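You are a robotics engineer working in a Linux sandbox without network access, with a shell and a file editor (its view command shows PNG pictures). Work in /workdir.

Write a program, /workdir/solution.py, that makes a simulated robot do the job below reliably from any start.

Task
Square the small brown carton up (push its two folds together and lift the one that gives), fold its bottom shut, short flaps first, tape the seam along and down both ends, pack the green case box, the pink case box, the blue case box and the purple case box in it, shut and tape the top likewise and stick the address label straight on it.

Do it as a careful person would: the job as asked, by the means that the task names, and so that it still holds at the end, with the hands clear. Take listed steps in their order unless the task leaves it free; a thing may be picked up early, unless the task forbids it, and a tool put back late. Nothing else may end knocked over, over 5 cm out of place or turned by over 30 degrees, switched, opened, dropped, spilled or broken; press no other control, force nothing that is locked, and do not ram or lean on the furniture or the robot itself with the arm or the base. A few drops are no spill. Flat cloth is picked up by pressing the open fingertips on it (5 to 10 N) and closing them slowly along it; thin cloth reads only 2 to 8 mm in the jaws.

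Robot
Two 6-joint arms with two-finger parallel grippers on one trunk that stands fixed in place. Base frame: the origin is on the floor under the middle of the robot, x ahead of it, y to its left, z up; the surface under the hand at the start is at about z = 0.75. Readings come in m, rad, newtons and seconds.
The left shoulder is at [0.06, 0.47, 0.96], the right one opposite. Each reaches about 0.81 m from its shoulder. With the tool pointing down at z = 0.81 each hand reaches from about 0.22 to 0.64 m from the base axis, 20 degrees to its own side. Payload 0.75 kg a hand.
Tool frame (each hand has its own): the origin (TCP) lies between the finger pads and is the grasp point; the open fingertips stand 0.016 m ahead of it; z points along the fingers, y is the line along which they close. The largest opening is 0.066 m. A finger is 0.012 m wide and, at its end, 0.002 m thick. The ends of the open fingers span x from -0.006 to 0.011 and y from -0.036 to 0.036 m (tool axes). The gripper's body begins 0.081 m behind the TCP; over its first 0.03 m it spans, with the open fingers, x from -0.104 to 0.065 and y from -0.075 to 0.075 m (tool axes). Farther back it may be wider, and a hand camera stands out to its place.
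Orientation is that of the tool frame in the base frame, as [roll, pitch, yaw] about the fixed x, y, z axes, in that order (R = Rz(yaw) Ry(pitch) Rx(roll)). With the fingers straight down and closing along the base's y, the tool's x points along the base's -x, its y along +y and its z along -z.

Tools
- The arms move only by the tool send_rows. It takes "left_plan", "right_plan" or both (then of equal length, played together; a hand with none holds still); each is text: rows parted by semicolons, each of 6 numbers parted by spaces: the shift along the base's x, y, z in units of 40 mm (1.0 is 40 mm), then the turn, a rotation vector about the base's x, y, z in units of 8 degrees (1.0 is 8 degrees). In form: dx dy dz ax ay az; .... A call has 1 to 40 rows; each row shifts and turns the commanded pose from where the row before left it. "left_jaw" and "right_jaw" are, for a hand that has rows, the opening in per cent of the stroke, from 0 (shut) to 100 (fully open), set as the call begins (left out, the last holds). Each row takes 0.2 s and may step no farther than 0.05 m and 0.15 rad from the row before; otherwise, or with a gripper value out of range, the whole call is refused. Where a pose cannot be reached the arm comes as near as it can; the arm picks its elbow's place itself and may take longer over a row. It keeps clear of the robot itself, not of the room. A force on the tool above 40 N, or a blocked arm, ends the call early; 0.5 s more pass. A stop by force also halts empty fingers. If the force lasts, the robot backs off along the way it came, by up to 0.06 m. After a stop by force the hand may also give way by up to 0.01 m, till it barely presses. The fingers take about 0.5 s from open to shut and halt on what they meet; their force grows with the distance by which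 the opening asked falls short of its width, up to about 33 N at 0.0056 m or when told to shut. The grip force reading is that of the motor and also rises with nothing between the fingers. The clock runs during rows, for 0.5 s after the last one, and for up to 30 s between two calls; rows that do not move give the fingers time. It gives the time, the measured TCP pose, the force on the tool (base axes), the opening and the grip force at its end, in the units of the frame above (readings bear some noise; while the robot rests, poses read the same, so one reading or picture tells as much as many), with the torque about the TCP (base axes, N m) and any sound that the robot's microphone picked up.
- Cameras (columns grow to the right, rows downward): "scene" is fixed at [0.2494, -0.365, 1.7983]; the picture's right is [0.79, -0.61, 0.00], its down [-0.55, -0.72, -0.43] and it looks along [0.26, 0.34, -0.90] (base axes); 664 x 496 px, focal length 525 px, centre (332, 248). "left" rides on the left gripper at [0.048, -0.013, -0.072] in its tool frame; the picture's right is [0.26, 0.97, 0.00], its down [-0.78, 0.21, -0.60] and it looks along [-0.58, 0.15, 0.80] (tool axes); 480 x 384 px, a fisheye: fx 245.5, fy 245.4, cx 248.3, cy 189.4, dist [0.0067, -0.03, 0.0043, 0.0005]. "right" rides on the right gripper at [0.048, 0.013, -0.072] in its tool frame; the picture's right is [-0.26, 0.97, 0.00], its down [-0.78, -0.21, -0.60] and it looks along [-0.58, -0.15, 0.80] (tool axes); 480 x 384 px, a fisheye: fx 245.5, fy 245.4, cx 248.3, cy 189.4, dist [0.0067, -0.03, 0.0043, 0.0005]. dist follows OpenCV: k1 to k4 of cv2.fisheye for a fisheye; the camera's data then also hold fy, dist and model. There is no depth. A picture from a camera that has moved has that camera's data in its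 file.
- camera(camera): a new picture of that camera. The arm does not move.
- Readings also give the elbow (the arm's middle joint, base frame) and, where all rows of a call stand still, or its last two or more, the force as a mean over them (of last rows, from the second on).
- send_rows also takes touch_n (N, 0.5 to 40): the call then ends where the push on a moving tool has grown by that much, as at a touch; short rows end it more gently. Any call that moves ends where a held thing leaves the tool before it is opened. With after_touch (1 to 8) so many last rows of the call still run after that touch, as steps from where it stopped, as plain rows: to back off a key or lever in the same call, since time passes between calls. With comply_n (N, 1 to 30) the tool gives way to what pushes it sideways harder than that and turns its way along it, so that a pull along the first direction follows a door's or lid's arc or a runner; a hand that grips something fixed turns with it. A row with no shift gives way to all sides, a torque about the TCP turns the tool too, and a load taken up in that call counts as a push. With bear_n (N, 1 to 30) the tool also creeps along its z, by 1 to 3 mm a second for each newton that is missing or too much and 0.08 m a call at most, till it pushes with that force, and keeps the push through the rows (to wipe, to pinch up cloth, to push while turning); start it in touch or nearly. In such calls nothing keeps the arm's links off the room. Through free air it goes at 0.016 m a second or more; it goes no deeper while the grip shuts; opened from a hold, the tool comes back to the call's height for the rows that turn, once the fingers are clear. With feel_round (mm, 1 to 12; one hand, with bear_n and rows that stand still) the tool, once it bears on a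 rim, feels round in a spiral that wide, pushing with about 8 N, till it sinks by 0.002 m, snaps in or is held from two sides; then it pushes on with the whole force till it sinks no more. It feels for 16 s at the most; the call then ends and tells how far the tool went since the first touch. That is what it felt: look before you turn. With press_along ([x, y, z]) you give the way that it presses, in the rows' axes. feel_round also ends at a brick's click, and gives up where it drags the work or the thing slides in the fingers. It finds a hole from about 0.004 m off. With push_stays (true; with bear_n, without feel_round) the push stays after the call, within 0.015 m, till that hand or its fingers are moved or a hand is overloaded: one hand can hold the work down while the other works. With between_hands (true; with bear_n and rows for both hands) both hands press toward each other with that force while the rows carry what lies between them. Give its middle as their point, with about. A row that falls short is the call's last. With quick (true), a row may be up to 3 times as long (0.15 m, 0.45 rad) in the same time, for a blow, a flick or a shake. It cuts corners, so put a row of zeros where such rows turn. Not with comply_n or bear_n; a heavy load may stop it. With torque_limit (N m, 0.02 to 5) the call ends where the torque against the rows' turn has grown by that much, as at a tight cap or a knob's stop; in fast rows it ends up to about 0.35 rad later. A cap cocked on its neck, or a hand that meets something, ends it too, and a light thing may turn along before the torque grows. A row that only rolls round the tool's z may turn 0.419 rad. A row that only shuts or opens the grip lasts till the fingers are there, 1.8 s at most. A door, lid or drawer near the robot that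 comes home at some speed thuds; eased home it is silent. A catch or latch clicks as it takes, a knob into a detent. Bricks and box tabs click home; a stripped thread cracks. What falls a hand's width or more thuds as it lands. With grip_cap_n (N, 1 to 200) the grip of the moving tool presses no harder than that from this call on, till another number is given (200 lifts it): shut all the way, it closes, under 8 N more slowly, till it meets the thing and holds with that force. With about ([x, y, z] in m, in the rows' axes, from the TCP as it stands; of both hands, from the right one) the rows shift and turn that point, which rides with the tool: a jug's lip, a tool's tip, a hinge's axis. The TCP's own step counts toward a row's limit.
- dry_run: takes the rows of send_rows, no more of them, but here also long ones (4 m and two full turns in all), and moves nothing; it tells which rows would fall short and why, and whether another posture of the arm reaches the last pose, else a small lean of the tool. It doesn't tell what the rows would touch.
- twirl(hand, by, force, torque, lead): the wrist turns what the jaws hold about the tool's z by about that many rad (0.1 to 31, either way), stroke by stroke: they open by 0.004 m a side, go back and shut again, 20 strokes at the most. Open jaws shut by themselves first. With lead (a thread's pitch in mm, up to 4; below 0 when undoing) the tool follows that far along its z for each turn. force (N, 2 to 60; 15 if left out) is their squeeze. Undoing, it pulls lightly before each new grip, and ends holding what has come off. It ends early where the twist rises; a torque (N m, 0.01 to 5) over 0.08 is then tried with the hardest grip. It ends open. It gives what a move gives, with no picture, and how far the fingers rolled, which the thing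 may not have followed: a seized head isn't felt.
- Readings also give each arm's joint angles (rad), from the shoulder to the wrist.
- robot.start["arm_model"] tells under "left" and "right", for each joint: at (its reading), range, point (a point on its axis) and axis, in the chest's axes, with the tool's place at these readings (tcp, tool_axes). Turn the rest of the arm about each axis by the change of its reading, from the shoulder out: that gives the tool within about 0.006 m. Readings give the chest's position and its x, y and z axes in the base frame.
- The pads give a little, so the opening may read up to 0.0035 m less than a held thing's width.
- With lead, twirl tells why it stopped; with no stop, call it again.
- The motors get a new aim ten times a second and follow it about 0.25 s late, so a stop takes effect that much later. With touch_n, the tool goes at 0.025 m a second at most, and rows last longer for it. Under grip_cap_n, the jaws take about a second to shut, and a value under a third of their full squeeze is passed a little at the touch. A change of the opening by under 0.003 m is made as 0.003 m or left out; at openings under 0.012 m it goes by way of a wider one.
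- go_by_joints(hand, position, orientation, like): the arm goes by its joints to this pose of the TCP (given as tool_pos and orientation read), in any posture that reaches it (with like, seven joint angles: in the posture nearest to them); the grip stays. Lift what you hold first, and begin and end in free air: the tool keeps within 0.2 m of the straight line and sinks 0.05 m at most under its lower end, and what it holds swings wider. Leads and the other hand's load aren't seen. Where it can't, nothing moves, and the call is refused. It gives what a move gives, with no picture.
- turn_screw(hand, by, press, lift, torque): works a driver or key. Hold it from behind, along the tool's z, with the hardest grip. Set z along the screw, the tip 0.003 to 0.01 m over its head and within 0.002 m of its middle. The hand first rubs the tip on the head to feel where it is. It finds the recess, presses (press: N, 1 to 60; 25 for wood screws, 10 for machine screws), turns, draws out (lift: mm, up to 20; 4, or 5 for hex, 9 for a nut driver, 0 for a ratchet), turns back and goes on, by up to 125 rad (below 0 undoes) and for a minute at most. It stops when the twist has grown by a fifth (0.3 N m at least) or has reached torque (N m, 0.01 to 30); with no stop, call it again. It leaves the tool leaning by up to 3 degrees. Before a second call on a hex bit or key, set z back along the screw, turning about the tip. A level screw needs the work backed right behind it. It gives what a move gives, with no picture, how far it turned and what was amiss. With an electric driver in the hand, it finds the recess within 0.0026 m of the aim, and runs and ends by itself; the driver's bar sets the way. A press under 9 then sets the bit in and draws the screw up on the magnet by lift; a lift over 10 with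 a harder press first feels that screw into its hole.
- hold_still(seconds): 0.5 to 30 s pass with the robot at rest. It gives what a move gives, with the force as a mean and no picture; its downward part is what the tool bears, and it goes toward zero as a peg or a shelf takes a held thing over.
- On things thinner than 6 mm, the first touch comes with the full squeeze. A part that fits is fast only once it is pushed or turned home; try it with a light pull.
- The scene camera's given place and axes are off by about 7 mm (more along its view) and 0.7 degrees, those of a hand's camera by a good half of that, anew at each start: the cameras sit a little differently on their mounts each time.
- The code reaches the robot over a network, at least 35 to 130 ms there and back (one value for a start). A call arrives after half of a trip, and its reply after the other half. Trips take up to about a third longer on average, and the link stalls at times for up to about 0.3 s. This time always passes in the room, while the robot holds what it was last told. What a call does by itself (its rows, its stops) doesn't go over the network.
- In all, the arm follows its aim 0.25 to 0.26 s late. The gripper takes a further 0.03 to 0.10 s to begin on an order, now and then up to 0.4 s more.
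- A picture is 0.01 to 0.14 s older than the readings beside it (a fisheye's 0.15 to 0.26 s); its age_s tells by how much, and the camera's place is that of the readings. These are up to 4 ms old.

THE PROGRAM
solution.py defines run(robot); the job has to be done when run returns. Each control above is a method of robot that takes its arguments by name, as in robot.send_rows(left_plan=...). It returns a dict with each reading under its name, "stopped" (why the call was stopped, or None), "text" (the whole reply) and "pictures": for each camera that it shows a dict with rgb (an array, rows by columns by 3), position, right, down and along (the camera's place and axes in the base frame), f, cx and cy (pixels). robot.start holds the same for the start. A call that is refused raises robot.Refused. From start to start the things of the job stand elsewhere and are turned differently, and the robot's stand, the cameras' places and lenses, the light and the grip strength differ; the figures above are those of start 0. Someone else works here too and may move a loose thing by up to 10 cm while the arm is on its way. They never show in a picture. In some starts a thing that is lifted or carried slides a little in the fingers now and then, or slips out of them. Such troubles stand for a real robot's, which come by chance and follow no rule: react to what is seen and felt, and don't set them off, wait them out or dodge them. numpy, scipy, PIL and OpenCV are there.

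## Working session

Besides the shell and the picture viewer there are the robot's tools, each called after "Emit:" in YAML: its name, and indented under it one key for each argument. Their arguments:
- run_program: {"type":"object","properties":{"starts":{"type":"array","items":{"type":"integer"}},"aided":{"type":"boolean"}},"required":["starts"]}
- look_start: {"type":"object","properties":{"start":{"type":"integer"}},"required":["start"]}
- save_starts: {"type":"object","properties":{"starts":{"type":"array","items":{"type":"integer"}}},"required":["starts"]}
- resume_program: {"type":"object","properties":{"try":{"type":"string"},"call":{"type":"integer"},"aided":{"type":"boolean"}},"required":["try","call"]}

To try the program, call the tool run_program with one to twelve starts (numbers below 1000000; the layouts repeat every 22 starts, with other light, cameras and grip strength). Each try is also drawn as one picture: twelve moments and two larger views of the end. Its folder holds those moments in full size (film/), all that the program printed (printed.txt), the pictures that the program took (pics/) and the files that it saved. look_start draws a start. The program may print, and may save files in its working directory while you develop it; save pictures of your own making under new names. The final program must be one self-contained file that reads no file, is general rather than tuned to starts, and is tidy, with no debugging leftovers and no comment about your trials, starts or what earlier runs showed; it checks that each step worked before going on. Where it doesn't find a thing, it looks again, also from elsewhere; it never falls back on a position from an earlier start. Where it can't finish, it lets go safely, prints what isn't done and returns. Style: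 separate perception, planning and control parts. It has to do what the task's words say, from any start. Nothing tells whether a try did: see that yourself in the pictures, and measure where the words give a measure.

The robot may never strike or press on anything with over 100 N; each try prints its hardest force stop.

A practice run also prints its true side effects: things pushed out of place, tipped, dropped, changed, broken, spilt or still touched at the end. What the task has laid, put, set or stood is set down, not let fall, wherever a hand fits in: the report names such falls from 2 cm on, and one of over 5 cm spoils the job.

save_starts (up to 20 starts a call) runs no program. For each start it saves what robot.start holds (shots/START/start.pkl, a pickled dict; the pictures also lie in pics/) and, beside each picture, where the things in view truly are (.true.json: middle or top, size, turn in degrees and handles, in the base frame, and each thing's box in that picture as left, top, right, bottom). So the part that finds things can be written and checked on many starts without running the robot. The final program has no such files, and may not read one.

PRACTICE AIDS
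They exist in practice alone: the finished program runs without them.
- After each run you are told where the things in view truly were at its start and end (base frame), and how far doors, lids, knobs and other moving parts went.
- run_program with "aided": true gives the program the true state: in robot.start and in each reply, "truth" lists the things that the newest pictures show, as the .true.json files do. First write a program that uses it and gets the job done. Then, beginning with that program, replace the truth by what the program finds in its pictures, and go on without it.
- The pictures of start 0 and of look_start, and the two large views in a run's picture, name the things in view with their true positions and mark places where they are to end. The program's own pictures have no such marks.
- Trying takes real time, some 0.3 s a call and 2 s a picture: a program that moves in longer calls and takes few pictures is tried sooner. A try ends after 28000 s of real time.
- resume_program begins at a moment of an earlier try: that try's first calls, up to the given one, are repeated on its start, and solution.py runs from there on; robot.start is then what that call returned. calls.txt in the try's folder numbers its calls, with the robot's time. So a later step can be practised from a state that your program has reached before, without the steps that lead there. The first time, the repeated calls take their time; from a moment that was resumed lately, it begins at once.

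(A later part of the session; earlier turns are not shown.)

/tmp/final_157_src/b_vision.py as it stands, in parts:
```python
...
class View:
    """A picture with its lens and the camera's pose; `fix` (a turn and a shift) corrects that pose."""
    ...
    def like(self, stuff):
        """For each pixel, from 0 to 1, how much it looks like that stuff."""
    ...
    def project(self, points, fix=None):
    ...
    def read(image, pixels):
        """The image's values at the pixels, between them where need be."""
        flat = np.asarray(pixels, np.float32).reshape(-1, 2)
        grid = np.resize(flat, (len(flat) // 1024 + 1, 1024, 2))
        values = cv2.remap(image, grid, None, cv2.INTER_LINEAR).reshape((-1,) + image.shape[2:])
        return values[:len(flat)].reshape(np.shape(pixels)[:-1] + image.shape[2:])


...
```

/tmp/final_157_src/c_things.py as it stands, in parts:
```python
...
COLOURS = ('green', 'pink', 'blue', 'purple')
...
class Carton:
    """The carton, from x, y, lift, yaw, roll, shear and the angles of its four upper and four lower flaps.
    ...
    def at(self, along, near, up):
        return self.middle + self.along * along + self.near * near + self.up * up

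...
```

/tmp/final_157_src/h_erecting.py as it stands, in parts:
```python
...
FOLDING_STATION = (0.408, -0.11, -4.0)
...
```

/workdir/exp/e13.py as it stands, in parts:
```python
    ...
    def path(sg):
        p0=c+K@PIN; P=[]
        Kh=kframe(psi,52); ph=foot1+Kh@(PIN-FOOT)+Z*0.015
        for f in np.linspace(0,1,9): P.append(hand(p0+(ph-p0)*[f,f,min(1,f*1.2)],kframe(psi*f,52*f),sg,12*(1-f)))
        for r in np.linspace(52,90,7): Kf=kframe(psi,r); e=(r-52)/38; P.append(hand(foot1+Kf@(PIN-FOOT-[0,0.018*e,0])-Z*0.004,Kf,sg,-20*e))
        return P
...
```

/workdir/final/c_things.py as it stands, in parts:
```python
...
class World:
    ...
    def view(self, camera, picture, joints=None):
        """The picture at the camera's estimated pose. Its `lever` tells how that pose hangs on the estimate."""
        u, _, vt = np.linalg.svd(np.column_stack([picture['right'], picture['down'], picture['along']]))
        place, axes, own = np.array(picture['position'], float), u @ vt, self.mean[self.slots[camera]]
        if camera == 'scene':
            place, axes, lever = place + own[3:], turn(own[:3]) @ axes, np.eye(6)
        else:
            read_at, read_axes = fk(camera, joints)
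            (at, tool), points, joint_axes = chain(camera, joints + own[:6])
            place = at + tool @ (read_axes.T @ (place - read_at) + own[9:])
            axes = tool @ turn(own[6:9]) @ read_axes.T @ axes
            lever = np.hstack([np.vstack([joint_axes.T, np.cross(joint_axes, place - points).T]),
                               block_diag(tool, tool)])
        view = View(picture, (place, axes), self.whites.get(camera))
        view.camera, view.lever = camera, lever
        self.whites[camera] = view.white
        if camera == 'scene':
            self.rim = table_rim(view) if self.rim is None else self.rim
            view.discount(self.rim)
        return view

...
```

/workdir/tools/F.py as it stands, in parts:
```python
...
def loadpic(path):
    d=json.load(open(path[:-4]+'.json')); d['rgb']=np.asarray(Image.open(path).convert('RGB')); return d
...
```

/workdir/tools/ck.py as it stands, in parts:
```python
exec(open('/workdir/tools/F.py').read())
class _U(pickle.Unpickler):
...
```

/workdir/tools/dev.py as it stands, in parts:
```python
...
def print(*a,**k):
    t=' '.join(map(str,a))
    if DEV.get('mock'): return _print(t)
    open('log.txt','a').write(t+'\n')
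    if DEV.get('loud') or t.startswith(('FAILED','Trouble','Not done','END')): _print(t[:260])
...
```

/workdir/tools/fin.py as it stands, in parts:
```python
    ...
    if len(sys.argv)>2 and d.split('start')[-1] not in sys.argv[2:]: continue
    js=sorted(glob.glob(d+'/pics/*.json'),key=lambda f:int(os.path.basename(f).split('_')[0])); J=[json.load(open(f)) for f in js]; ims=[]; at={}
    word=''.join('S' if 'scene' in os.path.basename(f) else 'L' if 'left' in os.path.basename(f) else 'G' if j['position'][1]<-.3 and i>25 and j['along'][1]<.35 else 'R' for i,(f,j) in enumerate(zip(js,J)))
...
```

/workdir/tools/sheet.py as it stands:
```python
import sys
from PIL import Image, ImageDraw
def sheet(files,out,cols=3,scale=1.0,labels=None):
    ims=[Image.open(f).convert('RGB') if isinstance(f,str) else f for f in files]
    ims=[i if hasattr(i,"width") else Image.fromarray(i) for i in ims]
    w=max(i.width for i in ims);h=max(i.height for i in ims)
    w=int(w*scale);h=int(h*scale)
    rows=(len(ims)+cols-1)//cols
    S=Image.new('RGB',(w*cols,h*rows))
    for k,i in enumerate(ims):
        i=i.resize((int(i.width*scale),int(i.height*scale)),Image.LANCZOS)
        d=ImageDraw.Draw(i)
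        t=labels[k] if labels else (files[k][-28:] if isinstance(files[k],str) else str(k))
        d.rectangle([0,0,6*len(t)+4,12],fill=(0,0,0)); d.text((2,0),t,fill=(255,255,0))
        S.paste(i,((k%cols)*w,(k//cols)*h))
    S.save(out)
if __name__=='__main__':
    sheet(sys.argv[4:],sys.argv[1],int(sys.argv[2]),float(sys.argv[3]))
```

Emit:
run_program:
  starts: [195,217,175,176,178,180,186,188,192,196]

```text
start 195: the program ran to its end; ended at 1694 s after 877 calls; force stops 0; side effects: none; picture: runs/158_start195/film.png
truly, at the start (base frame, m): small brown carton middle [0.43, -0.235, 0.752], turned -90.0 degrees; green case box middle [0.637, -0.144, 0.769], turned -103.0 degrees; small brown carton inside top [0.385, -0.235, 0.838], turned -90.0 degrees; pink case box middle [0.326, 0.017, 0.769], turned -121.0 degrees; blue case box middle [0.474, 0.044, 0.769], turned -118.0 degrees; purple case box middle [0.651, -0.359, 0.769], turned -3.0 degrees; address label middle [0.575, 0.01, 0.825], turned -90.0 degrees; small brown carton front bottom flap middle [0.336, -0.235, 0.752], turned to 0.0 degrees (shut 90.0, open 0.0); small brown carton left bottom flap middle [0.34, -0.2, 0.759], turned to 0.0 degrees (shut 90.0, open 0.0); small brown carton left wall middle [0.43, -0.2, 0.759], turned to 2.0 degrees (shut 90.0, open 0.0); small brown carton back bottom flap middle [0.336, -0.405, 0.762], turned to 0.0 degrees (shut 90.0, open 0.0); label feeder middle [0.601, 0.01, 0.787], turned -90.0 degrees; small brown carton back wall middle [0.43, -0.405, 0.762], turned to 178.0 degrees (shut 90.0, open 0.0); small brown carton left top flap middle [0.52, -0.2, 0.759], turned to 0.0 degrees (shut 90.0, open 0.0); small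 brown carton front top flap middle [0.524, -0.235, 0.752], turned to 0.0 degrees (shut 90.0, open 0.0); small brown carton back top flap middle [0.524, -0.405, 0.762], turned to 0.0 degrees (shut 90.0, open 0.0)
truly, at the end (base frame, m): small brown carton middle [0.477, -0.09, 0.802], turned -35.0 degrees; address label middle [0.405, -0.198, 0.855], turned -126.0 degrees
truly, parts that move: small brown carton front bottom flap turns from 90 (shut) to 0 (open) degrees: 0 at the start, 0 to 90.3 on the way, 90 at the end; small brown carton left bottom flap turns from 90 (shut) to 0 (open) degrees: 0 at the start, 0 to 136.1 on the way, 89.7 at the end; small brown carton left wall turns from 90 (shut) to 0 (open) degrees: 2 at the start, 2 to 135 on the way, 87.8 at the end; small brown carton back bottom flap turns from 90 (shut) to 0 (open) degrees: 0 at the start, -4.4 to 90.3 on the way, 90 at the end; small brown carton back wall turns from 90 (shut) to 0 (open) degrees: 178 at the start, 45 to 178 on the way, 92.2 at the end; small brown carton left top flap turns from 90 (shut) to 0 (open) degrees: 0 at the start, 0 to 123 on the way, 90 at the end; small brown carton front top flap turns from 90 (shut) to 0 (open) degrees: 0 at the start, -1 to 90.3 on the way, 90.2 at the end; small brown carton back top flap turns from 90 (shut) to 0 (open) degrees: 0 at the start, -11.5 to 90.3 on the way, 90.3 at the end
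The job is done.

start 217: the program ran to its end; ended at 1969 s after 1003 calls; force stops 1, the hardest at 40 N; side effects: none; picture: runs/158_start217/film.png
truly, at the start (base frame, m): small brown carton middle [0.43, -0.235, 0.752], turned -90.0 degrees; green case box middle [0.637, -0.144, 0.769], turned -103.0 degrees; small brown carton inside top [0.385, -0.235, 0.838], turned -90.0 degrees; pink case box middle [0.326, 0.017, 0.769], turned -121.0 degrees; blue case box middle [0.474, 0.044, 0.769], turned -118.0 degrees; purple case box middle [0.651, -0.359, 0.769], turned -3.0 degrees; address label middle [0.575, 0.01, 0.825], turned -90.0 degrees; small brown carton left bottom flap middle [0.34, -0.2, 0.759], turned to 0.0 degrees (shut 90.0, open 0.0); label feeder middle [0.601, 0.01, 0.787], turned -90.0 degrees; small brown carton left wall middle [0.43, -0.2, 0.759], turned to 2.0 degrees (shut 90.0, open 0.0); small brown carton front bottom flap middle [0.336, -0.235, 0.752], turned to 0.0 degrees (shut 90.0, open 0.0); small brown carton left top flap middle [0.52, -0.2, 0.759], turned to 0.0 degrees (shut 90.0, open 0.0); small brown carton back bottom flap middle [0.336, -0.405, 0.762], turned to 0.0 degrees (shut 90.0, open 0.0); small brown carton back wall middle [0.43, -0.405, 0.762], turned to 178.0 degrees (shut 90.0, open 0.0); small brown carton front top flap middle [0.524, -0.235, 0.752], turned to 0.0 degrees (shut 90.0, open 0.0); small brown carton back top flap middle [0.524, -0.405, 0.762], turned to 0.0 degrees (shut 90.0, open 0.0)
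truly, at the end (base frame, m): small brown carton middle [0.499, -0.117, 0.802], turned -94.0 degrees; green case box middle [0.449, -0.177, 0.776], turned -95.0 degrees; blue case box middle [0.458, -0.059, 0.776], turned -92.0 degrees; address label middle [0.575, 0.01, 0.825], turned -90.0 degrees
truly, parts that move: small brown carton left bottom flap turns from 90 (shut) to 0 (open) degrees: 0 at the start, 0 to 136.3 on the way, 89.7 at the end; small brown carton left wall turns from 90 (shut) to 0 (open) degrees: 2 at the start, 2 to 135 on the way, 87.7 at the end; small brown carton front bottom flap turns from 90 (shut) to 0 (open) degrees: 0 at the start, 0 to 90.3 on the way, 90 at the end; small brown carton left top flap turns from 90 (shut) to 0 (open) degrees: 0 at the start, 0 to 123.3 on the way, 88.9 at the end; small brown carton back bottom flap turns from 90 (shut) to 0 (open) degrees: 0 at the start, -2.3 to 90.3 on the way, 90 at the end; small brown carton back wall turns from 90 (shut) to 0 (open) degrees: 178 at the start, 45 to 178 on the way, 92.3 at the end; small brown carton front top flap turns from 90 (shut) to 0 (open) degrees: 0 at the start, -0.6 to 90.3 on the way, 53.2 at the end; small brown carton back top flap turns from 90 (shut) to 0 (open) degrees: 0 at the start, -12.4 to 90.3 on the way, 51.8 at the end
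Trouble at "square": stopped in row 18 (right hand): the force on the tool passed its limit at 40 N (the readings are from after the stop); the commanded pose is now the measured one
Trouble at "slide to top tape": the left arm finds no free way
Trouble at "slide to top tape": the left arm finds no free way
Trouble at "slide to top tape": the left arm finds no free way
Trouble at "slide to top tape": the left arm finds no free way
Trouble at "slide to top tape": the left arm finds no free way
Trouble at "slide to top tape": the left arm finds no free way
Trouble at "slide to top tape": the left arm finds no free way
Trouble at "slide to top tape": the left arm finds no free way
Trouble at "slide to top tape": the left arm finds no free way
Trouble at "slide to top tape": the left arm finds no free way
Not done: shutting and taping the top, sticking the label on straight

start 175: the program ran to its end; ended at 1782 s after 933 calls; force stops 0; side effects: none; picture: runs/158_start175/film.png
truly, at the start (base frame, m): small brown carton middle [0.439, -0.047, 0.752], turned -92.0 degrees; green case box middle [0.419, 0.154, 0.769], turned -12.0 degrees; small brown carton inside top [0.394, -0.045, 0.838], turned -92.0 degrees; pink case box middle [0.45, 0.256, 0.769], turned 90.0 degrees; blue case box middle [0.645, 0.072, 0.769], turned 144.0 degrees; purple case box middle [0.649, -0.115, 0.769], turned -88.0 degrees; address label middle [0.624, 0.215, 0.825], turned -100.0 degrees; small brown carton front bottom flap middle [0.345, -0.044, 0.752], turned to 0.0 degrees (shut 90.0, open 0.0); small brown carton left bottom flap middle [0.35, -0.009, 0.759], turned to 0.0 degrees (shut 90.0, open 0.0); small brown carton back bottom flap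 middle [0.34, -0.214, 0.762], turned to 0.0 degrees (shut 90.0, open 0.0); small brown carton left wall middle [0.44, -0.011, 0.759], turned to 2.0 degrees (shut 90.0, open 0.0); small brown carton back wall middle [0.434, -0.216, 0.762], turned to 178.0 degrees (shut 90.0, open 0.0); small brown carton left top flap middle [0.53, -0.014, 0.759], turned to 0.0 degrees (shut 90.0, open 0.0); small brown carton front top flap middle [0.532, -0.049, 0.752], turned to 0.0 degrees (shut 90.0, open 0.0); small brown carton back top flap middle [0.528, -0.219, 0.762], turned to 0.0 degrees (shut 90.0, open 0.0); label feeder middle [0.649, 0.211, 0.787], turned -100.0 degrees
truly, at the end (base frame, m): small brown carton middle [0.485, -0.088, 0.802], turned -37.0 degrees; address label middle [0.409, -0.191, 0.855], turned -128.0 degrees; red tape gun middle [0.448, -0.447, 0.779], turned 6.0 degrees
truly, parts that move: small brown carton front bottom flap turns from 90 (shut) to 0 (open) degrees: 0 at the start, 0 to 90.3 on the way, 90 at the end; small brown carton left bottom flap turns from 90 (shut) to 0 (open) degrees: 0 at the start, 0 to 136.1 on the way, 89.7 at the end; small brown carton back bottom flap turns from 90 (shut) to 0 (open) degrees: 0 at the start, -4.4 to 90.3 on the way, 90 at the end; small brown carton left wall turns from 90 (shut) to 0 (open) degrees: 2 at the start, 2 to 135 on the way, 87.8 at the end; small brown carton back wall turns from 90 (shut) to 0 (open) degrees: 178 at the start, 45 to 178 on the way, 92.2 at the end; small brown carton left top flap turns from 90 (shut) to 0 (open) degrees: 0 at the start, 0 to 123.5 on the way, 90 at the end; small brown carton front top flap turns from 90 (shut) to 0 (open) degrees: 0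 at the start, -0.7 to 90.3 on the way, 90.2 at the end; small brown carton back top flap turns from 90 (shut) to 0 (open) degrees: 0 at the start, 0 to 90.3 on the way, 90.2 at the end
Trouble at "top tape": the tape gun has slid in the fingers
The job is done.

start 176: the program ran to its end; ended at 1860 s after 987 calls; force stops 3, the hardest at 56 N; side effects: none; picture: runs/158_start176/film.png
truly, at the start (base frame, m): small brown carton middle [0.498, -0.056, 0.752], turned -92.0 degrees; green case box middle [0.535, 0.256, 0.769], turned -120.0 degrees; small brown carton inside top [0.453, -0.054, 0.838], turned -92.0 degrees; pink case box middle [0.374, 0.186, 0.769], turned 5.0 degrees; blue case box middle [0.501, 0.141, 0.769], turned 14.0 degrees; purple case box middle [0.69, -0.155, 0.769], turned 26.0 degrees; address label middle [0.655, 0.1, 0.825], turned -76.0 degrees; small brown carton front bottom flap middle [0.404, -0.052, 0.752], turned to 0.0 degrees (shut 90.0, open 0.0); small brown carton back bottom flap middle [0.397, -0.222, 0.762], turned to 0.0 degrees (shut 90.0, open 0.0); small brown carton left bottom flap middle [0.41, -0.017, 0.759], turned to 0.0 degrees (shut 90.0, open 0.0); small brown carton back wall middle [0.491, -0.225, 0.762], turned to 178.0 degrees (shut 90.0, open 0.0); small brown carton left wall middle [0.5, -0.021, 0.759], turned to 2.0 degrees (shut 90.0, open 0.0)
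truly, at the end (base frame, m): small brown carton middle [0.484, -0.085, 0.802], turned -36.0 degrees; address label middle [0.407, -0.186, 0.855], turned -126.0 degrees; red tape gun middle [0.489, -0.503, 0.779], turned 5.0 degrees
truly, parts that move: small brown carton front bottom flap turns from 90 (shut) to 0 (open) degrees: 0 at the start, 0 to 90.3 on the way, 90 at the end; small brown carton back bottom flap turns from 90 (shut) to 0 (open) degrees: 0 at the start, -3.5 to 90.3 on the way, 90 at the end; small brown carton left bottom flap turns from 90 (shut) to 0 (open) degrees: 0 at the start, 0 to 136.3 on the way, 89.7 at the end; small brown carton back wall turns from 90 (shut) to 0 (open) degrees: 178 at the start, 45 to 178 on the way, 92 at the end; small brown carton left wall turns from 90 (shut) to 0 (open) degrees: 2 at the start, 2 to 135 on the way, 88 at the end; small brown carton left top flap turns from 90 (shut) to 0 (open) degrees: 0 at the start, 0 to 122.9 on the way, 90 at the end; small brown carton front top flap turns from 90 (shut) to 0 (open) degrees: 0 at the start, -0.8 to 90.3 on the way, 90.2 at the end; small brown carton back top flap turns from 90 (shut) to 0 (open) degrees: 0 at the start, -0.7 to 90.3 on the way, 90.3 at the end
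Trouble at "purple": stopped in row 5 (left hand): the force on the tool passed its limit at 51 N (the readings are from after the stop); the commanded pose is now the measured one
Trouble at "purple": stopped in row 5 (left hand): the force on the tool passed its limit at 56 N (the readings are from after the stop); the commanded pose is now the measured one
Trouble at "purple": stopped in row 5 (left hand): the force on the tool passed its limit at 44 N (the readings are from after the stop); the commanded pose is now the measured one
The job is done.

start 178: the program ran to its end; ended at 1598 s after 820 calls; force stops 0; side effects: none; picture: runs/158_start178/film.png
truly, at the start (base frame, m): green case box middle [0.392, 0.154, 0.769], turned 98.0 degrees; small brown carton inside top [0.427, -0.042, 0.838], turned -107.0 degrees; pink case box middle [0.309, 0.292, 0.769], turned 46.0 degrees; blue case box middle [0.506, 0.172, 0.769], turned 63.0 degrees; purple case box middle [0.628, -0.281, 0.769], turned 67.0 degrees; address label middle [0.65, 0.155, 0.825], turned -60.0 degrees; small brown carton back bottom flap middle [0.331, -0.191, 0.762], turned to 0.0 degrees (shut 90.0, open 0.0); small brown carton back wall middle [0.421, -0.218, 0.762], turned to 178.0 degrees (shut 90.0, open 0.0); small brown carton left bottom flap middle [0.394, 0.004, 0.759], turned to 0.0 degrees (shut 90.0, open 0.0); small brown carton front bottom flap middle [0.38, -0.028, 0.752], turned to 0.0 degrees (shut 90.0, open 0.0); small brown carton left wall middle [0.48, -0.021, 0.759], turned to 2.0 degrees (shut 90.0, open 0.0); small brown carton back top flap middle [0.511, -0.245, 0.762], turned to 0.0 degrees (shut 90.0, open 0.0);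 label feeder middle [0.673, 0.168, 0.787], turned -60.0 degrees; small brown carton front top flap middle [0.56, -0.082, 0.752], turned to 0.0 degrees (shut 90.0, open 0.0); small brown carton left top flap middle [0.566, -0.047, 0.759], turned to 0.0 degrees (shut 90.0, open 0.0); red tape gun middle [0.449, -0.453, 0.779], turned 5.0 degrees
truly, at the end (base frame, m): small brown carton middle [0.48, -0.087, 0.802], turned -35.0 degrees; address label middle [0.405, -0.193, 0.855], turned -125.0 degrees; red tape gun middle [0.444, -0.457, 0.779], turned 9.0 degrees; small brown carton back top flap middle [0.411, -0.197, 0.853], turned to 90.3 degrees (shut 90.0, open 0.0)
truly, parts that move: small brown carton back bottom flap turns from 90 (shut) to 0 (open) degrees: 0 at the start, -5.4 to 90.3 on the way, 90 at the end; small brown carton back wall turns from 90 (shut) to 0 (open) degrees: 178 at the start, 45 to 178 on the way, 92.1 at the end; small brown carton left bottom flap turns from 90 (shut) to 0 (open) degrees: 0 at the start, 0 to 135.7 on the way, 89.7 at the end; small brown carton front bottom flap turns from 90 (shut) to 0 (open) degrees: 0 at the start, 0 to 90.3 on the way, 90 at the end; small brown carton left wall turns from 90 (shut) to 0 (open) degrees: 2 at the start, 2 to 135 on the way, 87.9 at the end; small brown carton back top flap turns from 90 (shut) to 0 (open) degrees: 0 at the start, -0.1 to 90.3 on the way, 90.3 at the end; small brown carton front top flap turns from 90 (shut) to 0 (open) degrees: 0 at the start, -0.3 to 90.3 on the way, 90.2 at the end; small brown carton left top flap turns from 90 (shut) to 0 (open) degrees: 0 at the start, 0 to 123.6 on the way, 90 at the end
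The job is done.

start 180: the program ran to its end; ended at 1581 s after 821 calls; force stops 0; side effects: none; picture: runs/158_start180/film.png
truly, at the start (base frame, m): small brown carton middle [0.423, -0.273, 0.752], turned -83.0 degrees; green case box middle [0.354, -0.101, 0.769], turned -177.0 degrees; small brown carton inside top [0.379, -0.279, 0.838], turned -83.0 degrees; pink case box middle [0.322, 0.063, 0.769], turned -89.0 degrees; blue case box middle [0.494, 0.013, 0.769], turned -60.0 degrees; purple case box middle [0.634, -0.128, 0.769], turned -96.0 degrees; address label middle [0.611, 0.042, 0.825], turned -78.0 degrees; small brown carton left bottom flap middle [0.33, -0.25, 0.759], turned to 0.0 degrees (shut 90.0, open 0.0); small brown carton left wall middle [0.419, -0.238, 0.759], turned to 2.0 degrees (shut 90.0, open 0.0); small brown carton front bottom flap middle [0.33, -0.285, 0.752], turned to 0.0 degrees (shut 90.0, open 0.0); small brown carton left top flap middle [0.508, -0.227, 0.759], turned to 0.0 degrees (shut 90.0, open 0.0); small brown carton front top flap middle [0.516, -0.261, 0.752], turned to 0.0 degrees (shut 90.0, open 0.0); small brown carton back bottom flap middle [0.352, -0.454, 0.762], turned to 0.0 degrees (shut 90.0, open 0.0); small brown carton back wall middle [0.445, -0.442, 0.762], turned to 178.0 degrees (shut 90.0, open 0.0); small brown carton back top flap middle [0.538, -0.43, 0.762], turned to 0.0 degrees (shut 90.0, open 0.0)
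truly, at the end (base frame, m): small brown carton middle [0.482, -0.081, 0.802], turned -34.0 degrees; address label middle [0.41, -0.188, 0.855], turned -124.0 degrees; red tape gun middle [0.444, -0.652, 0.779], turned 2.0 degrees
truly, parts that move: small brown carton left bottom flap turns from 90 (shut) to 0 (open) degrees: 0 at the start, 0 to 135.9 on the way, 89.7 at the end; small brown carton left wall turns from 90 (shut) to 0 (open) degrees: 2 at the start, 2 to 135 on the way, 87.8 at the end; small brown carton front bottom flap turns from 90 (shut) to 0 (open) degrees: 0 at the start, 0 to 90.3 on the way, 90 at the end; small brown carton left top flap turns from 90 (shut) to 0 (open) degrees: 0 at the start, 0 to 123.3 on the way, 89.9 at the end; small brown carton front top flap turns from 90 (shut) to 0 (open) degrees: 0 at the start, -0.2 to 90.3 on the way, 90.2 at the end; small brown carton back bottom flap turns from 90 (shut) to 0 (open) degrees: 0 at the start, -3.7 to 90.3 on the way, 90 at the end; small brown carton back wall turns from 90 (shut) to 0 (open) degrees: 178 at the start, 45 to 178 on the way, 92.2 at the end; small brown carton back top flap turns from 90 (shut) to 0 (open) degrees: 0 at the start, 0 to 90.3 on the way, 90.2 at the end
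The job is done.

start 186: the program ran to its end; ended at 1725 s after 871 calls; force stops 0; side effects: none; picture: runs/158_start186/film.png
truly, at the start (base frame, m): green case box middle [0.376, 0.188, 0.769], turned -58.0 degrees; small brown carton inside top [0.45, -0.041, 0.838], turned -98.0 degrees; pink case box middle [0.411, 0.342, 0.769], turned 22.0 degrees; blue case box middle [0.493, 0.157, 0.769], turned -77.0 degrees; purple case box middle [0.672, -0.129, 0.769], turned 75.0 degrees; address label middle [0.607, 0.192, 0.825], turned -71.0 degrees; small brown carton front bottom flap middle [0.401, -0.034, 0.752], turned to 0.0 degrees (shut 90.0, open 0.0); small brown carton left bottom flap middle [0.409, 0.0, 0.759], turned to 0.0 degrees (shut 90.0, open 0.0); small brown carton back bottom flap middle [0.379, -0.203, 0.762], turned to 0.0 degrees (shut 90.0, open 0.0); small brown carton left wall middle [0.499, -0.012, 0.759], turned to 2.0 degrees (shut 90.0, open 0.0); small brown carton back wall middle [0.472, -0.215, 0.762], turned to 178.0 degrees (shut 90.0, open 0.0); small brown carton left top flap middle [0.588, -0.024, 0.759], turned to 0.0 degrees (shut 90.0, open 0.0); small brown carton front top flap middle [0.587, -0.059, 0.752], turned to 0.0 degrees (shut 90.0, open 0.0); small brown carton back top flap middle [0.565, -0.227, 0.762], turned to 0.0 degrees (shut 90.0, open 0.0); label feeder middle [0.631, 0.201, 0.787], turned -71.0 degrees
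truly, at the end (base frame, m): small brown carton middle [0.483, -0.088, 0.802], turned -37.0 degrees; address label middle [0.405, -0.195, 0.855], turned -127.0 degrees
truly, parts that move: small brown carton front bottom flap turns from 90 (shut) to 0 (open) degrees: 0 at the start, 0 to 90.3 on the way, 90 at the end; small brown carton left bottom flap turns from 90 (shut) to 0 (open) degrees: 0 at the start, 0 to 138.4 on the way, 89.7 at the end; small brown carton back bottom flap turns from 90 (shut) to 0 (open) degrees: 0 at the start, 0 to 90.3 on the way, 90 at the end; small brown carton left wall turns from 90 (shut) to 0 (open) degrees: 2 at the start, 2 to 135 on the way, 87.8 at the end; small brown carton back wall turns from 90 (shut) to 0 (open) degrees: 178 at the start, 45 to 178 on the way, 92.2 at the end; small brown carton left top flap turns from 90 (shut) to 0 (open) degrees: 0 at the start, 0 to 124.7 on the way, 90 at the end; small brown carton front top flap turns from 90 (shut) to 0 (open) degrees: 0 at the start, 0 to 90.3 on the way, 90.2 at the end; small brown carton back top flap turns from 90 (shut) to 0 (open) degrees: 0 at the start, 0 to 90.3 on the way, 90.3 at the end
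Trouble at "square": the carton has not come out as it should
The job is done.

start 188: the program ran to its end; ended at 1601 s after 828 calls; force stops 0; side effects: none; picture: runs/158_start188/film.png
truly, at the start (base frame, m): green case box middle [0.321, 0.163, 0.769], turned 154.0 degrees; small brown carton inside top [0.424, -0.045, 0.838], turned -100.0 degrees; pink case box middle [0.347, 0.341, 0.769], turned 16.0 degrees; blue case box middle [0.507, 0.17, 0.769], turned -122.0 degrees; purple case box middle [0.644, -0.156, 0.769], turned 162.0 degrees; address label middle [0.654, 0.166, 0.825], turned -104.0 degrees; small brown carton back bottom flap middle [0.345, -0.204, 0.762], turned to 0.0 degrees (shut 90.0, open 0.0); small brown carton front bottom flap middle [0.375, -0.037, 0.752], turned to 0.0 degrees (shut 90.0, open 0.0); small brown carton left bottom flap middle [0.385, -0.003, 0.759], turned to 0.0 degrees (shut 90.0, open 0.0); small brown carton back wall middle [0.438, -0.22, 0.762], turned to 178.0 degrees (shut 90.0, open 0.0); small brown carton left wall middle [0.474, -0.019, 0.759], turned to 2.0 degrees (shut 90.0, open 0.0); small brown carton back top flap middle [0.53, -0.237, 0.762], turned to 0.0 degrees (shut 90.0, open 0.0); small brown carton front top flap middle [0.56, -0.07, 0.752], turned to 0.0 degrees (shut 90.0, open 0.0); small brown carton left top flap middle [0.562, -0.035, 0.759], turned to 0.0 degrees (shut 90.0, open 0.0); red tape gun middle [0.449, -0.453, 0.779], turned 5.0 degrees
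truly, at the end (base frame, m): small brown carton middle [0.488, -0.085, 0.802], turned -36.0 degrees; address label middle [0.414, -0.191, 0.855], turned -126.0 degrees; red tape gun middle [0.446, -0.453, 0.779], turned 7.0 degrees; small brown carton back top flap middle [0.417, -0.194, 0.853], turned to 90.2 degrees (shut 90.0, open 0.0)
truly, parts that move: small brown carton back bottom flap turns from 90 (shut) to 0 (open) degrees: 0 at the start, -4.1 to 90.3 on the way, 90 at the end; small brown carton front bottom flap turns from 90 (shut) to 0 (open) degrees: 0 at the start, 0 to 90.3 on the way, 90 at the end; small brown carton left bottom flap turns from 90 (shut) to 0 (open) degrees: 0 at the start, 0 to 136.1 on the way, 89.7 at the end; small brown carton back wall turns from 90 (shut) to 0 (open) degrees: 178 at the start, 45 to 178 on the way, 92.2 at the end; small brown carton left wall turns from 90 (shut) to 0 (open) degrees: 2 at the start, 2 to 135 on the way, 87.8 at the end; small brown carton back top flap turns from 90 (shut) to 0 (open) degrees: 0 at the start, -0.9 to 90.3 on the way, 90.2 at the end; small brown carton front top flap turns from 90 (shut) to 0 (open) degrees: 0 at the start, -0.5 to 90.3 on the way, 90.2 at the end; small brown carton left top flap turns from 90 (shut) to 0 (open) degrees: 0 at the start, 0 to 127 on the way, 90 at the end
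The job is done.

start 192: the program ran to its end; ended at 2040 s after 1051 calls; force stops 2, the hardest at 53 N; side effects: none; picture: runs/158_start192/film.png
truly, at the start (base frame, m): small brown carton middle [0.459, -0.173, 0.752], turned -90.0 degrees; green case box middle [0.39, 0.063, 0.769], turned 2.0 degrees; small brown carton inside top [0.415, -0.173, 0.838], turned -90.0 degrees; pink case box middle [0.453, 0.234, 0.769], turned -22.0 degrees; blue case box middle [0.534, 0.054, 0.769], turned -83.0 degrees; purple case box middle [0.717, -0.238, 0.769], turned 101.0 degrees; address label middle [0.625, 0.11, 0.825], turned -90.0 degrees; small brown carton left bottom flap middle [0.369, -0.138, 0.759], turned to 0.0 degrees (shut 90.0, open 0.0); small brown carton front bottom flap middle [0.365, -0.173, 0.752], turned to 0.0 degrees (shut 90.0, open 0.0); small brown carton left wall middle [0.459, -0.138, 0.759], turned to 2.0 degrees (shut 90.0, open 0.0); small brown carton back bottom flap middle [0.366, -0.343, 0.762], turned to 0.0 degrees (shut 90.0, open 0.0); small brown carton left top flap middle [0.549, -0.138, 0.759], turned to 0.0 degrees (shut 90.0, open 0.0); small brown carton back wall middle [0.46, -0.343, 0.762], turned to 178.0 degrees (shut 90.0, open 0.0); small brown carton front top flap middle [0.553, -0.173, 0.752], turned to 0.0 degrees (shut 90.0, open 0.0); label feeder middle [0.651, 0.11, 0.787], turned -90.0 degrees; small brown carton back top flap middle [0.553, -0.343, 0.762], turned to 0.0 degrees (shut 90.0, open 0.0)
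truly, at the end (base frame, m): small brown carton middle [0.48, -0.086, 0.802], turned -36.0 degrees; address label middle [0.404, -0.193, 0.855], turned -126.0 degrees
truly, parts that move: small brown carton left bottom flap turns from 90 (shut) to 0 (open) degrees: 0 at the start, 0 to 135.5 on the way, 89.7 at the end; small brown carton front bottom flap turns from 90 (shut) to 0 (open) degrees: 0 at the start, 0 to 90.3 on the way, 90 at the end; small brown carton left wall turns from 90 (shut) to 0 (open) degrees: 2 at the start, 2 to 135 on the way, 87.8 at the end; small brown carton back bottom flap turns from 90 (shut) to 0 (open) degrees: 0 at the start, -2.7 to 90.3 on the way, 90 at the end; small brown carton left top flap turns from 90 (shut) to 0 (open) degrees: 0 at the start, 0 to 123.4 on the way, 90 at the end; small brown carton back wall turns from 90 (shut) to 0 (open) degrees: 178 at the start, 45 to 178 on the way, 92.2 at the end; small brown carton front top flap turns from 90 (shut) to 0 (open) degrees: 0 at the start, -1 to 90.3 on the way, 90.2 at the end; small brown carton back top flap turns from 90 (shut) to 0 (open) degrees: 0 at the start, 0 to 90.3 on the way, 90.3 at the end
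Trouble at "square": the carton has not come out as it should
Trouble at "gun": stopped in row 10 (right hand): the held thing left the tool; the commanded pose is now the measured one
Trouble at "purple": stopped in row 5 (left hand): the force on the tool passed its limit at 53 N (the readings are from after the stop); the commanded pose is now the measured one
Trouble at "top long": stopped in row 16 (left hand): the force on the tool passed its limit at 40 N (the readings are from after the stop); the commanded pose is now the measured one
The job is done.

start 196: the program ran to its end; ended at 1669 s after 860 calls; force stops 0; side effects: none; picture: runs/158_start196/film.png
truly, at the start (base frame, m): small brown carton middle [0.427, -0.187, 0.752], turned -83.0 degrees; green case box middle [0.603, -0.073, 0.769], turned -84.0 degrees; small brown carton inside top [0.382, -0.193, 0.838], turned -83.0 degrees; pink case box middle [0.295, 0.065, 0.769], turned 91.0 degrees; blue case box middle [0.377, 0.007, 0.769], turned 85.0 degrees; purple case box middle [0.615, -0.221, 0.769], turned -99.0 degrees; address label middle [0.566, 0.077, 0.825], turned -62.0 degrees; small brown carton back wall middle [0.446, -0.356, 0.762], turned to 178.0 degrees (shut 90.0, open 0.0); small brown carton left wall middle [0.423, -0.152, 0.759], turned to 2.0 degrees (shut 90.0, open 0.0); small brown carton front bottom flap middle [0.333, -0.198, 0.752], turned to 0.0 degrees (shut 90.0, open 0.0); small brown carton back bottom flap middle [0.353, -0.367, 0.762], turned to 0.0 degrees (shut 90.0, open 0.0); small brown carton left bottom flap middle [0.333, -0.163, 0.759], turned to 0.0 degrees (shut 90.0, open 0.0); small brown carton front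 top flap middle [0.52, -0.176, 0.752], turned to 0.0 degrees (shut 90.0, open 0.0); small brown carton back top flap middle [0.54, -0.345, 0.762], turned to 0.0 degrees (shut 90.0, open 0.0); small brown carton left top flap middle [0.512, -0.142, 0.759], turned to 0.0 degrees (shut 90.0, open 0.0); label feeder middle [0.589, 0.09, 0.787], turned -62.0 degrees
truly, at the end (base frame, m): small brown carton middle [0.484, -0.085, 0.802], turned -35.0 degrees; address label middle [0.375, -0.165, 0.855], turned -125.0 degrees; red tape gun middle [0.394, -0.6, 0.779], turned 5.0 degrees
truly, parts that move: small brown carton back wall turns from 90 (shut) to 0 (open) degrees: 178 at the start, 45 to 178 on the way, 92.1 at the end; small brown carton left wall turns from 90 (shut) to 0 (open) degrees: 2 at the start, 2 to 135 on the way, 87.9 at the end; small brown carton front bottom flap turns from 90 (shut) to 0 (open) degrees: 0 at the start, 0 to 90.3 on the way, 90 at the end; small brown carton back bottom flap turns from 90 (shut) to 0 (open) degrees: 0 at the start, -3.7 to 90.3 on the way, 90 at the end; small brown carton left bottom flap turns from 90 (shut) to 0 (open) degrees: 0 at the start, 0 to 135.5 on the way, 89.7 at the end; small brown carton front top flap turns from 90 (shut) to 0 (open) degrees: 0 at the start, -0.3 to 90.3 on the way, 90.2 at the end; small brown carton back top flap turns from 90 (shut) to 0 (open) degrees: 0 at the start, -11.1 to 90.3 on the way, 90.3 at the end; small brown carton left top flap turns from 90 (shut) to 0 (open) degrees: 0 at the start, 0 to 127.4 on the way, 90 at the end
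Trouble at "square": stopped in row 17 (right hand): the arm was blocked (hand on something outside); the commanded pose is now the measured one
The job is done.
```

```bash
cd /workdir && md5sum solution.py && python3 tools/fin.py 158 && sed -n 163,215p final/d_planning.py && sed -n 226,275p final/h_erecting.py
```

```text
7d34d21c335e40ad7facff0d20b71325  solution.py
175 inspections {0: 1, 1: 1}
176 inspections {0: 1, 1: 1}
178 inspections {0: 1, 1: 1}
180 inspections {0: 1, 1: 1}
186 inspections {0: 1, 1: 1}
188 inspections {0: 1, 1: 1}
192 inspections {0: 2, 1: 1}
195 inspections {0: 1, 1: 1}
196 inspections {0: 1, 1: 1}
217 inspections {0: 1}
def free_way(room, start, goal, margin=0.025):
    """Joint angles to pass on the way from start to goal. Near either end less than the margin will do."""
    hand, rng = room.hand, np.random.default_rng(0)
    ends = [(fk(hand, q), min(margin, room.clearance(q))) for q in (start, goal)]

    def clear(a, b):
        count = math.ceil(max((np.abs(b - a) * [6, 6, 5, 2, 2, 1.5]).max() / 0.2, 1))
        for q in np.linspace(a, b, count + 1)[rng.permutation(count + 1)]:
            at = fk(hand, q)[0]
            if room.clearance(q) < min([margin] + [c + 0.2 * norm(at - pose[0]) for pose, c in ends]) - 0.002:
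                return False
        return True

    stops = [start, goal]
    for (pose, _), q in zip(ends, (start, goal)):
        for back, up in ((0, 0.025), (0, 0.07), (0.06, 0), (0.05, 0.14), (0.12, 0.04)):
            stops.append(nearest(hand, shifted(pose, Z * up - pose[1][:, 2] * back), q))
    stops = stops[:2] + [q for q in stops[2:] if q is not None and stretch(hand, fk(hand, q)) < REACH]
    for extra in (0, 25, 60):
        for _ in range(extra):
            q = start + (goal - start) * rng.random() + rng.normal(size=6) * [0.35, 0.35, 0.35, 0.3, 0.4, 0.3]
            q = np.clip(q - [0, 0.25, 0.1, 0, 0, 0], JOINT_MIN + 0.1, JOINT_MAX - 0.1)
            if room.clearance(q) > margin and stretch(hand, fk(hand, q)) < 0.58:
                stops.append(q)
        length = cdist(stops, stops, 'minkowski', w=[4, 4, 3, 1, 1, 0.4])
        queue, done = [(length[0, 1], 0.0, (0,))], set()
        while queue:
            _, gone, way = heapq.heappop(queue)
            if way[-1] in done or (len(way) > 1 and not clear(stops[way[-2]], stops[way[-1]])):
                continue
            if way[-1] == 1:
                return [stops[i] for i in way[1:]]
            done.add(way[-1])
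            for i in set(range(len(stops))) - done:
                further = gone + length[way[-1], i] + 0.1
                heapq.heappush(queue, (further + length[i, 1], further, way + (i,)))
    raise NoRoom(f'the {hand} arm finds no free way')


def looking(hand, target, distance, bearing, elevation, roll=0):
    """The pose from which the hand's camera sees the target clear of the fingers, from that bearing."""
    sight = unit([-0.33, 0.09 * SIDE[hand], 0.94])
    towards = pointing(-rz(bearing) @ X, elevation, roll)
    axes = towards @ frame(sight, Y).T
    return target - towards[:, 2] * distance - axes @ [0.048, -0.013 * SIDE[hand], -0.072], axes


        """Both open fingertips on an end wall. They grip card only if they stand nearly square on it."""
        out = carton.along * SIDE[hand]
        axes = rz(carton.yaw) @ ry(carton.roll) @ pointing(-Y * SIDE[hand], pitch * cos(carton.roll), roll)
        to_open_end = 0.022 * (1 if carton.upper.sum() < carton.lower.sum() else -1)
        return with_tip(carton.at(SIDE[hand] * (HALF_LENGTH + CARD + gap), 0, to_open_end), axes), -out

    @staticmethod
    def _corner(hand, carton, gap, bearing, follow, pitch, roll):
        """The half-open jaws astride an upright corner: the left far one or the right near one."""
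        normals = SIDE[hand] * np.array([carton.along, -carton.near])
        corner = carton.at(0, 0, 0.025 * (carton.lower.min() > 45)) + np.array([END, HALF_WIDTH + CARD]) @ normals
        axes = pointing(rz(bearing + follow * carton.yaw) @ Y * -SIDE[hand], pitch, roll)
        for normal in normals:
            outer = np.sign(axes[:, 1] @ normal) * CORNER_JAWS / 2
            corner = corner + normal * (gap - min(axes @ [x, outer, 0] @ normal for x in (-0.006, 0.011)))
        return with_tip(corner, axes), level(carton.middle - corner)

    def _slide(self, goal):
        """A carton that is turned far is beyond a clasp and is taken by its corners, if flaps keep it square."""
        now = self.carton
        stages = [(0, 0, 0.018, 0), *[(share, 0, 0, 7) for share in (0, 0.25, 0.5, 0.75, 1, 1)], (1, 0, 0.018, 0)]
        loose = max(now.upper.max(), now.lower.max()) < 45
        clasps = [(0, roll, 7) for roll in (0, 30, -30)]
        if loose or max(abs(now.yaw), abs(goal.yaw)) < 20:
            try:
                return self._carry(goal, stages, self._clasp, lambda hand: clasps, WIDE)
            except NoRoom:
                if loose:
                    raise

        def options(hand):
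            for option in itertools.product(range(-50, 11, 10), (1, 0.7), (25, 35, 45, 55), (0, 20, 40, 60)):
                across = [self._corner(hand, carton, 0, *option)[0][1][:, 1] @ carton.out[:2].T
                          for carton in (now, goal)]
                skew = max(abs(heading(v * np.sign(v[0])) - 45) for v in across)
                if skew < 24:
                    yield (skew / 20 + abs(option[3]) / 80 + (option[2] > 45) / 2, *option)

        self._carry(goal, stages, self._corner, options, CORNER_JAWS)

    def turn_over(self):
        """Clasps the end walls between both hands' open fingertips, lifts the carton and rolls it half round."""
        self.scout.examine(self.doubt)
        now = self.carton
        goal = self.station(now, PACKING_STATION).but(roll=-180 if now.roll < 0 else 180)
        shares = np.linspace(0, 1, 13)
        high = TABLE + math.hypot(LONG_RIM + FLAP, HALF_WIDTH + CARD) + 0.015
        lifts = [high - now.but(roll=now.roll + share * (goal.roll - now.roll)).middle[2] for share in shares]
        stages = [(0, 0, 0.02, 0), (0, 0, 0, 9), *[(share, lift, 0, 9) for share, lift in zip(shares, lifts)],
                  (1, 0.008, 0, 9), (1, -0.002, 0, 9), (1, -0.002, 0.02, 0)]
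```

View /workdir/view/a.png

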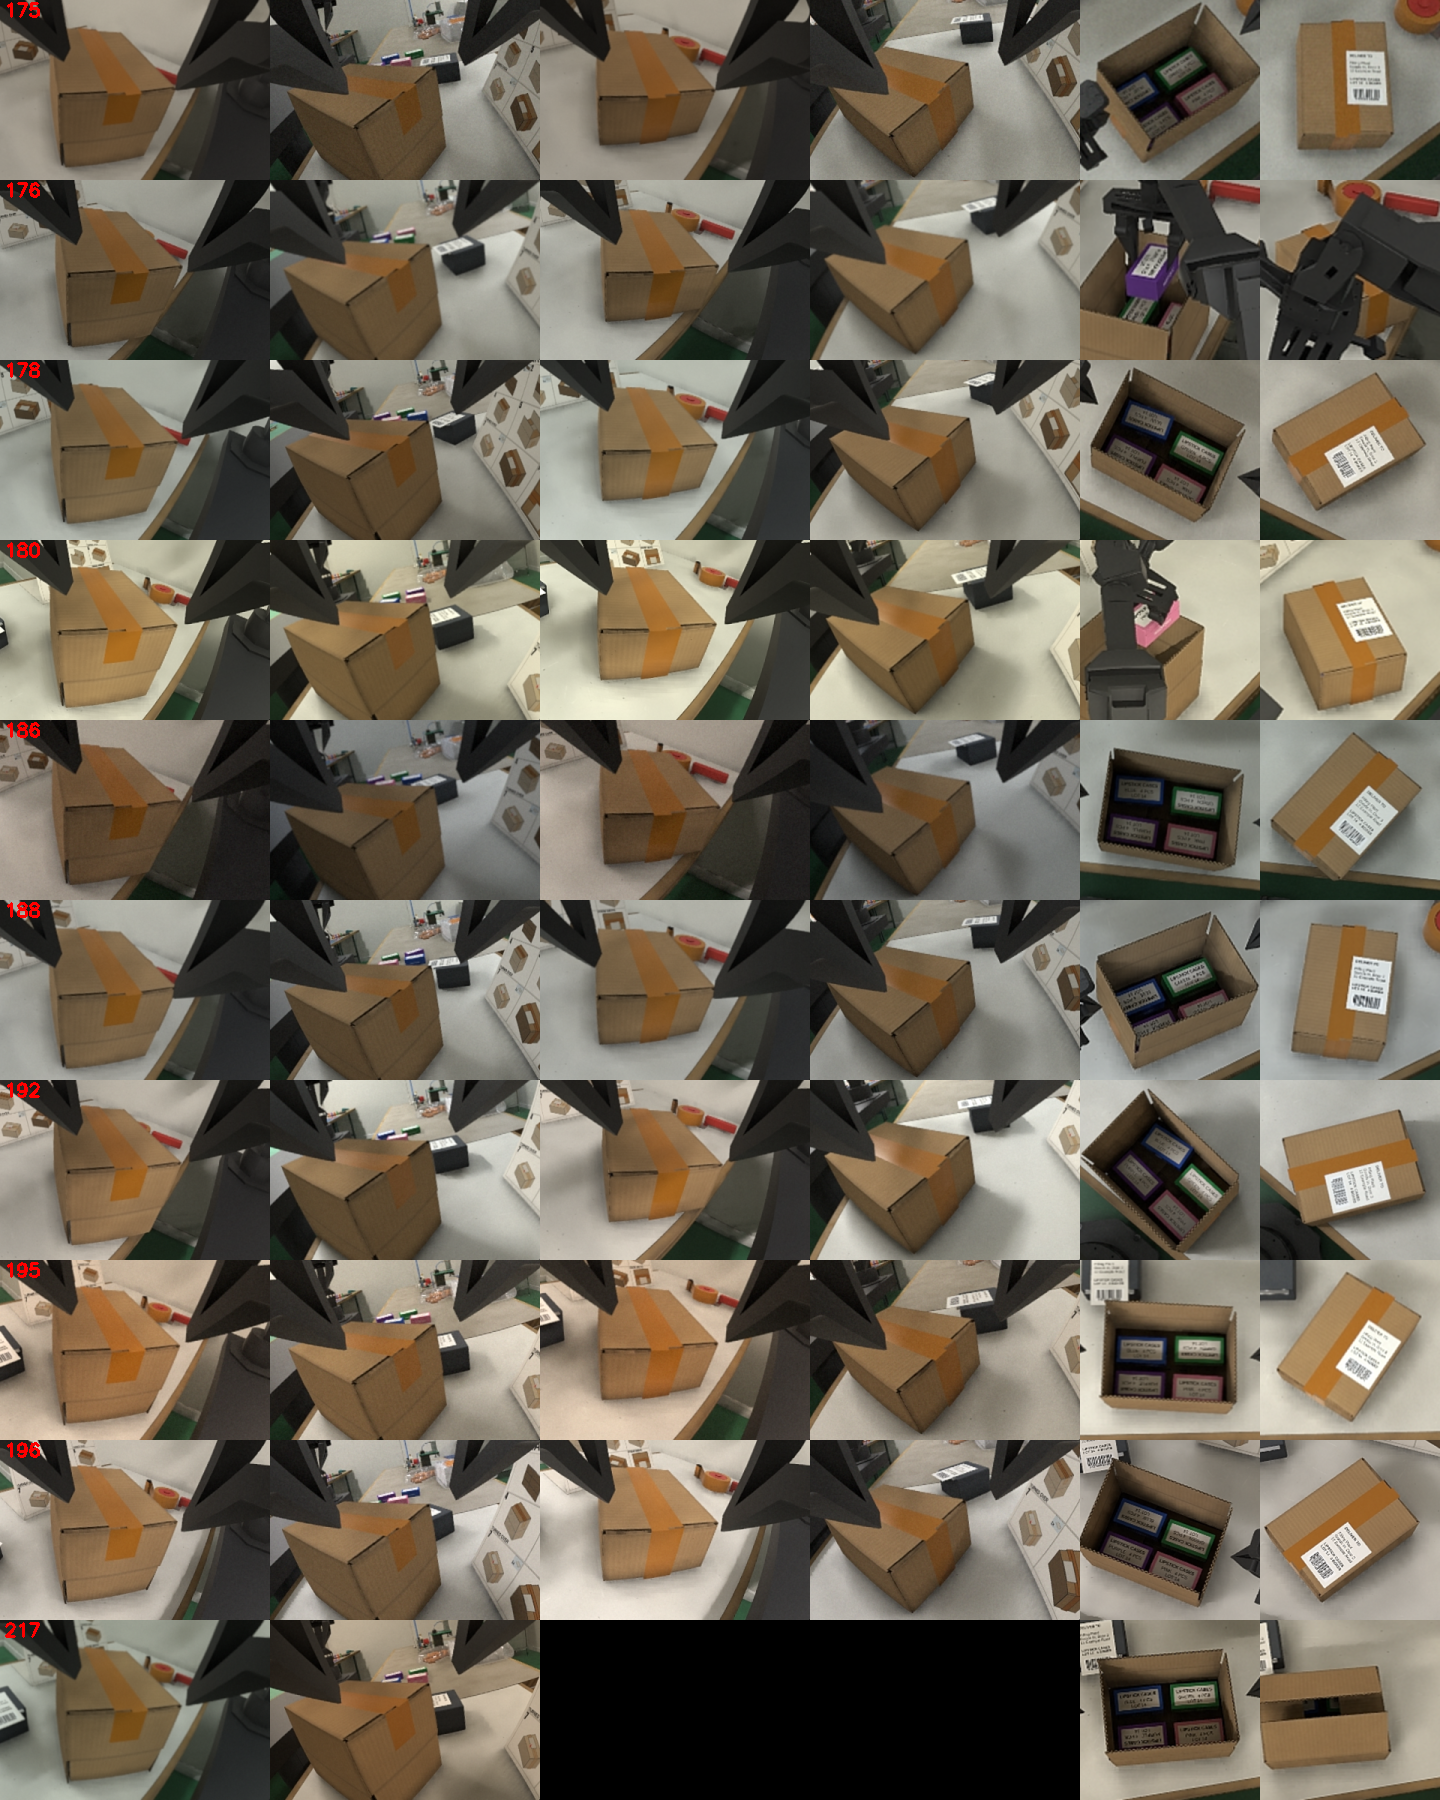

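```bash
cd /workdir && cat > /tmp/v.py <<'E'
exec(open('/workdir/tools/F.py').read())
rows=[]
for s in (176,180):
    d='/workdir/runs/158_start%d'%s
    js=sorted(glob.glob(d+'/pics/*.json'),key=lambda f:int(os.path.basename(f).split('_')[0]))
    c=Carton([*FOLDING_STATION[:2],0,FOLDING_STATION[2],0,0]+[0]*4+[90]*4); pts=np.array([c.at(a,b,-.01) for a in np.arange(-.12,.12,.004) for b in np.arange(-.085,.085,.004)]); sc=[]
    for f in js[len(js)//2:]:
        if 'scene' in os.path.basename(f): continue
        p=loadpic(f[:-5]+'.png'); v=View(p,(np.array(p['position']),np.column_stack([p['right'],p['down'],p['along']])))
        if abs(p['position'][0]-.27)>.08 or p['position'][2]<.98: continue
        sc.append((sum(np.sqrt(v.read(v.like(k),v.project(pts)).sum()) for k in COLOURS),f))
    pick=[f for _,f in sorted([x for x in sc if 'left' in os.path.basename(x[1])])[-1:]+sorted([x for x in sc if 'right' in os.path.basename(x[1])])[-1:]]
    ims=[np.clip(cv2.rotate(cv2.imread(f[:-5]+'.png'),cv2.ROTATE_180)*1.6,0,255).astype(np.uint8) for f in pick]
    ims.append(cv2.rotate(cv2.imread([f for f in js if 'scene' not in os.path.basename(f)][-1][:-5]+'.png'),cv2.ROTATE_180))
    film=sorted(glob.glob(d+'/film/*.png')); print(s,[os.path.basename(f) for f in pick],[os.path.basename(f) for f in film][-3:])
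    ims.append(cv2.resize(cv2.imread(film[-1]),(480,384))); r=np.hstack(ims); cv2.putText(r,str(s),(4,20),0,.7,(0,0,255),2); rows.append(r)
cv2.imwrite('/workdir/view/a.png',np.vstack(rows))
E
timeout 90 python3 /tmp/v.py
```

```text
176 ['524_left.json', '713_right.json'] ['09_1751s.png', '10_1803s.png', '11_1860s.png']
180 ['585_left.json', '605_right.json'] ['09_1418s.png', '10_1537s.png', '11_1581s.png']
```

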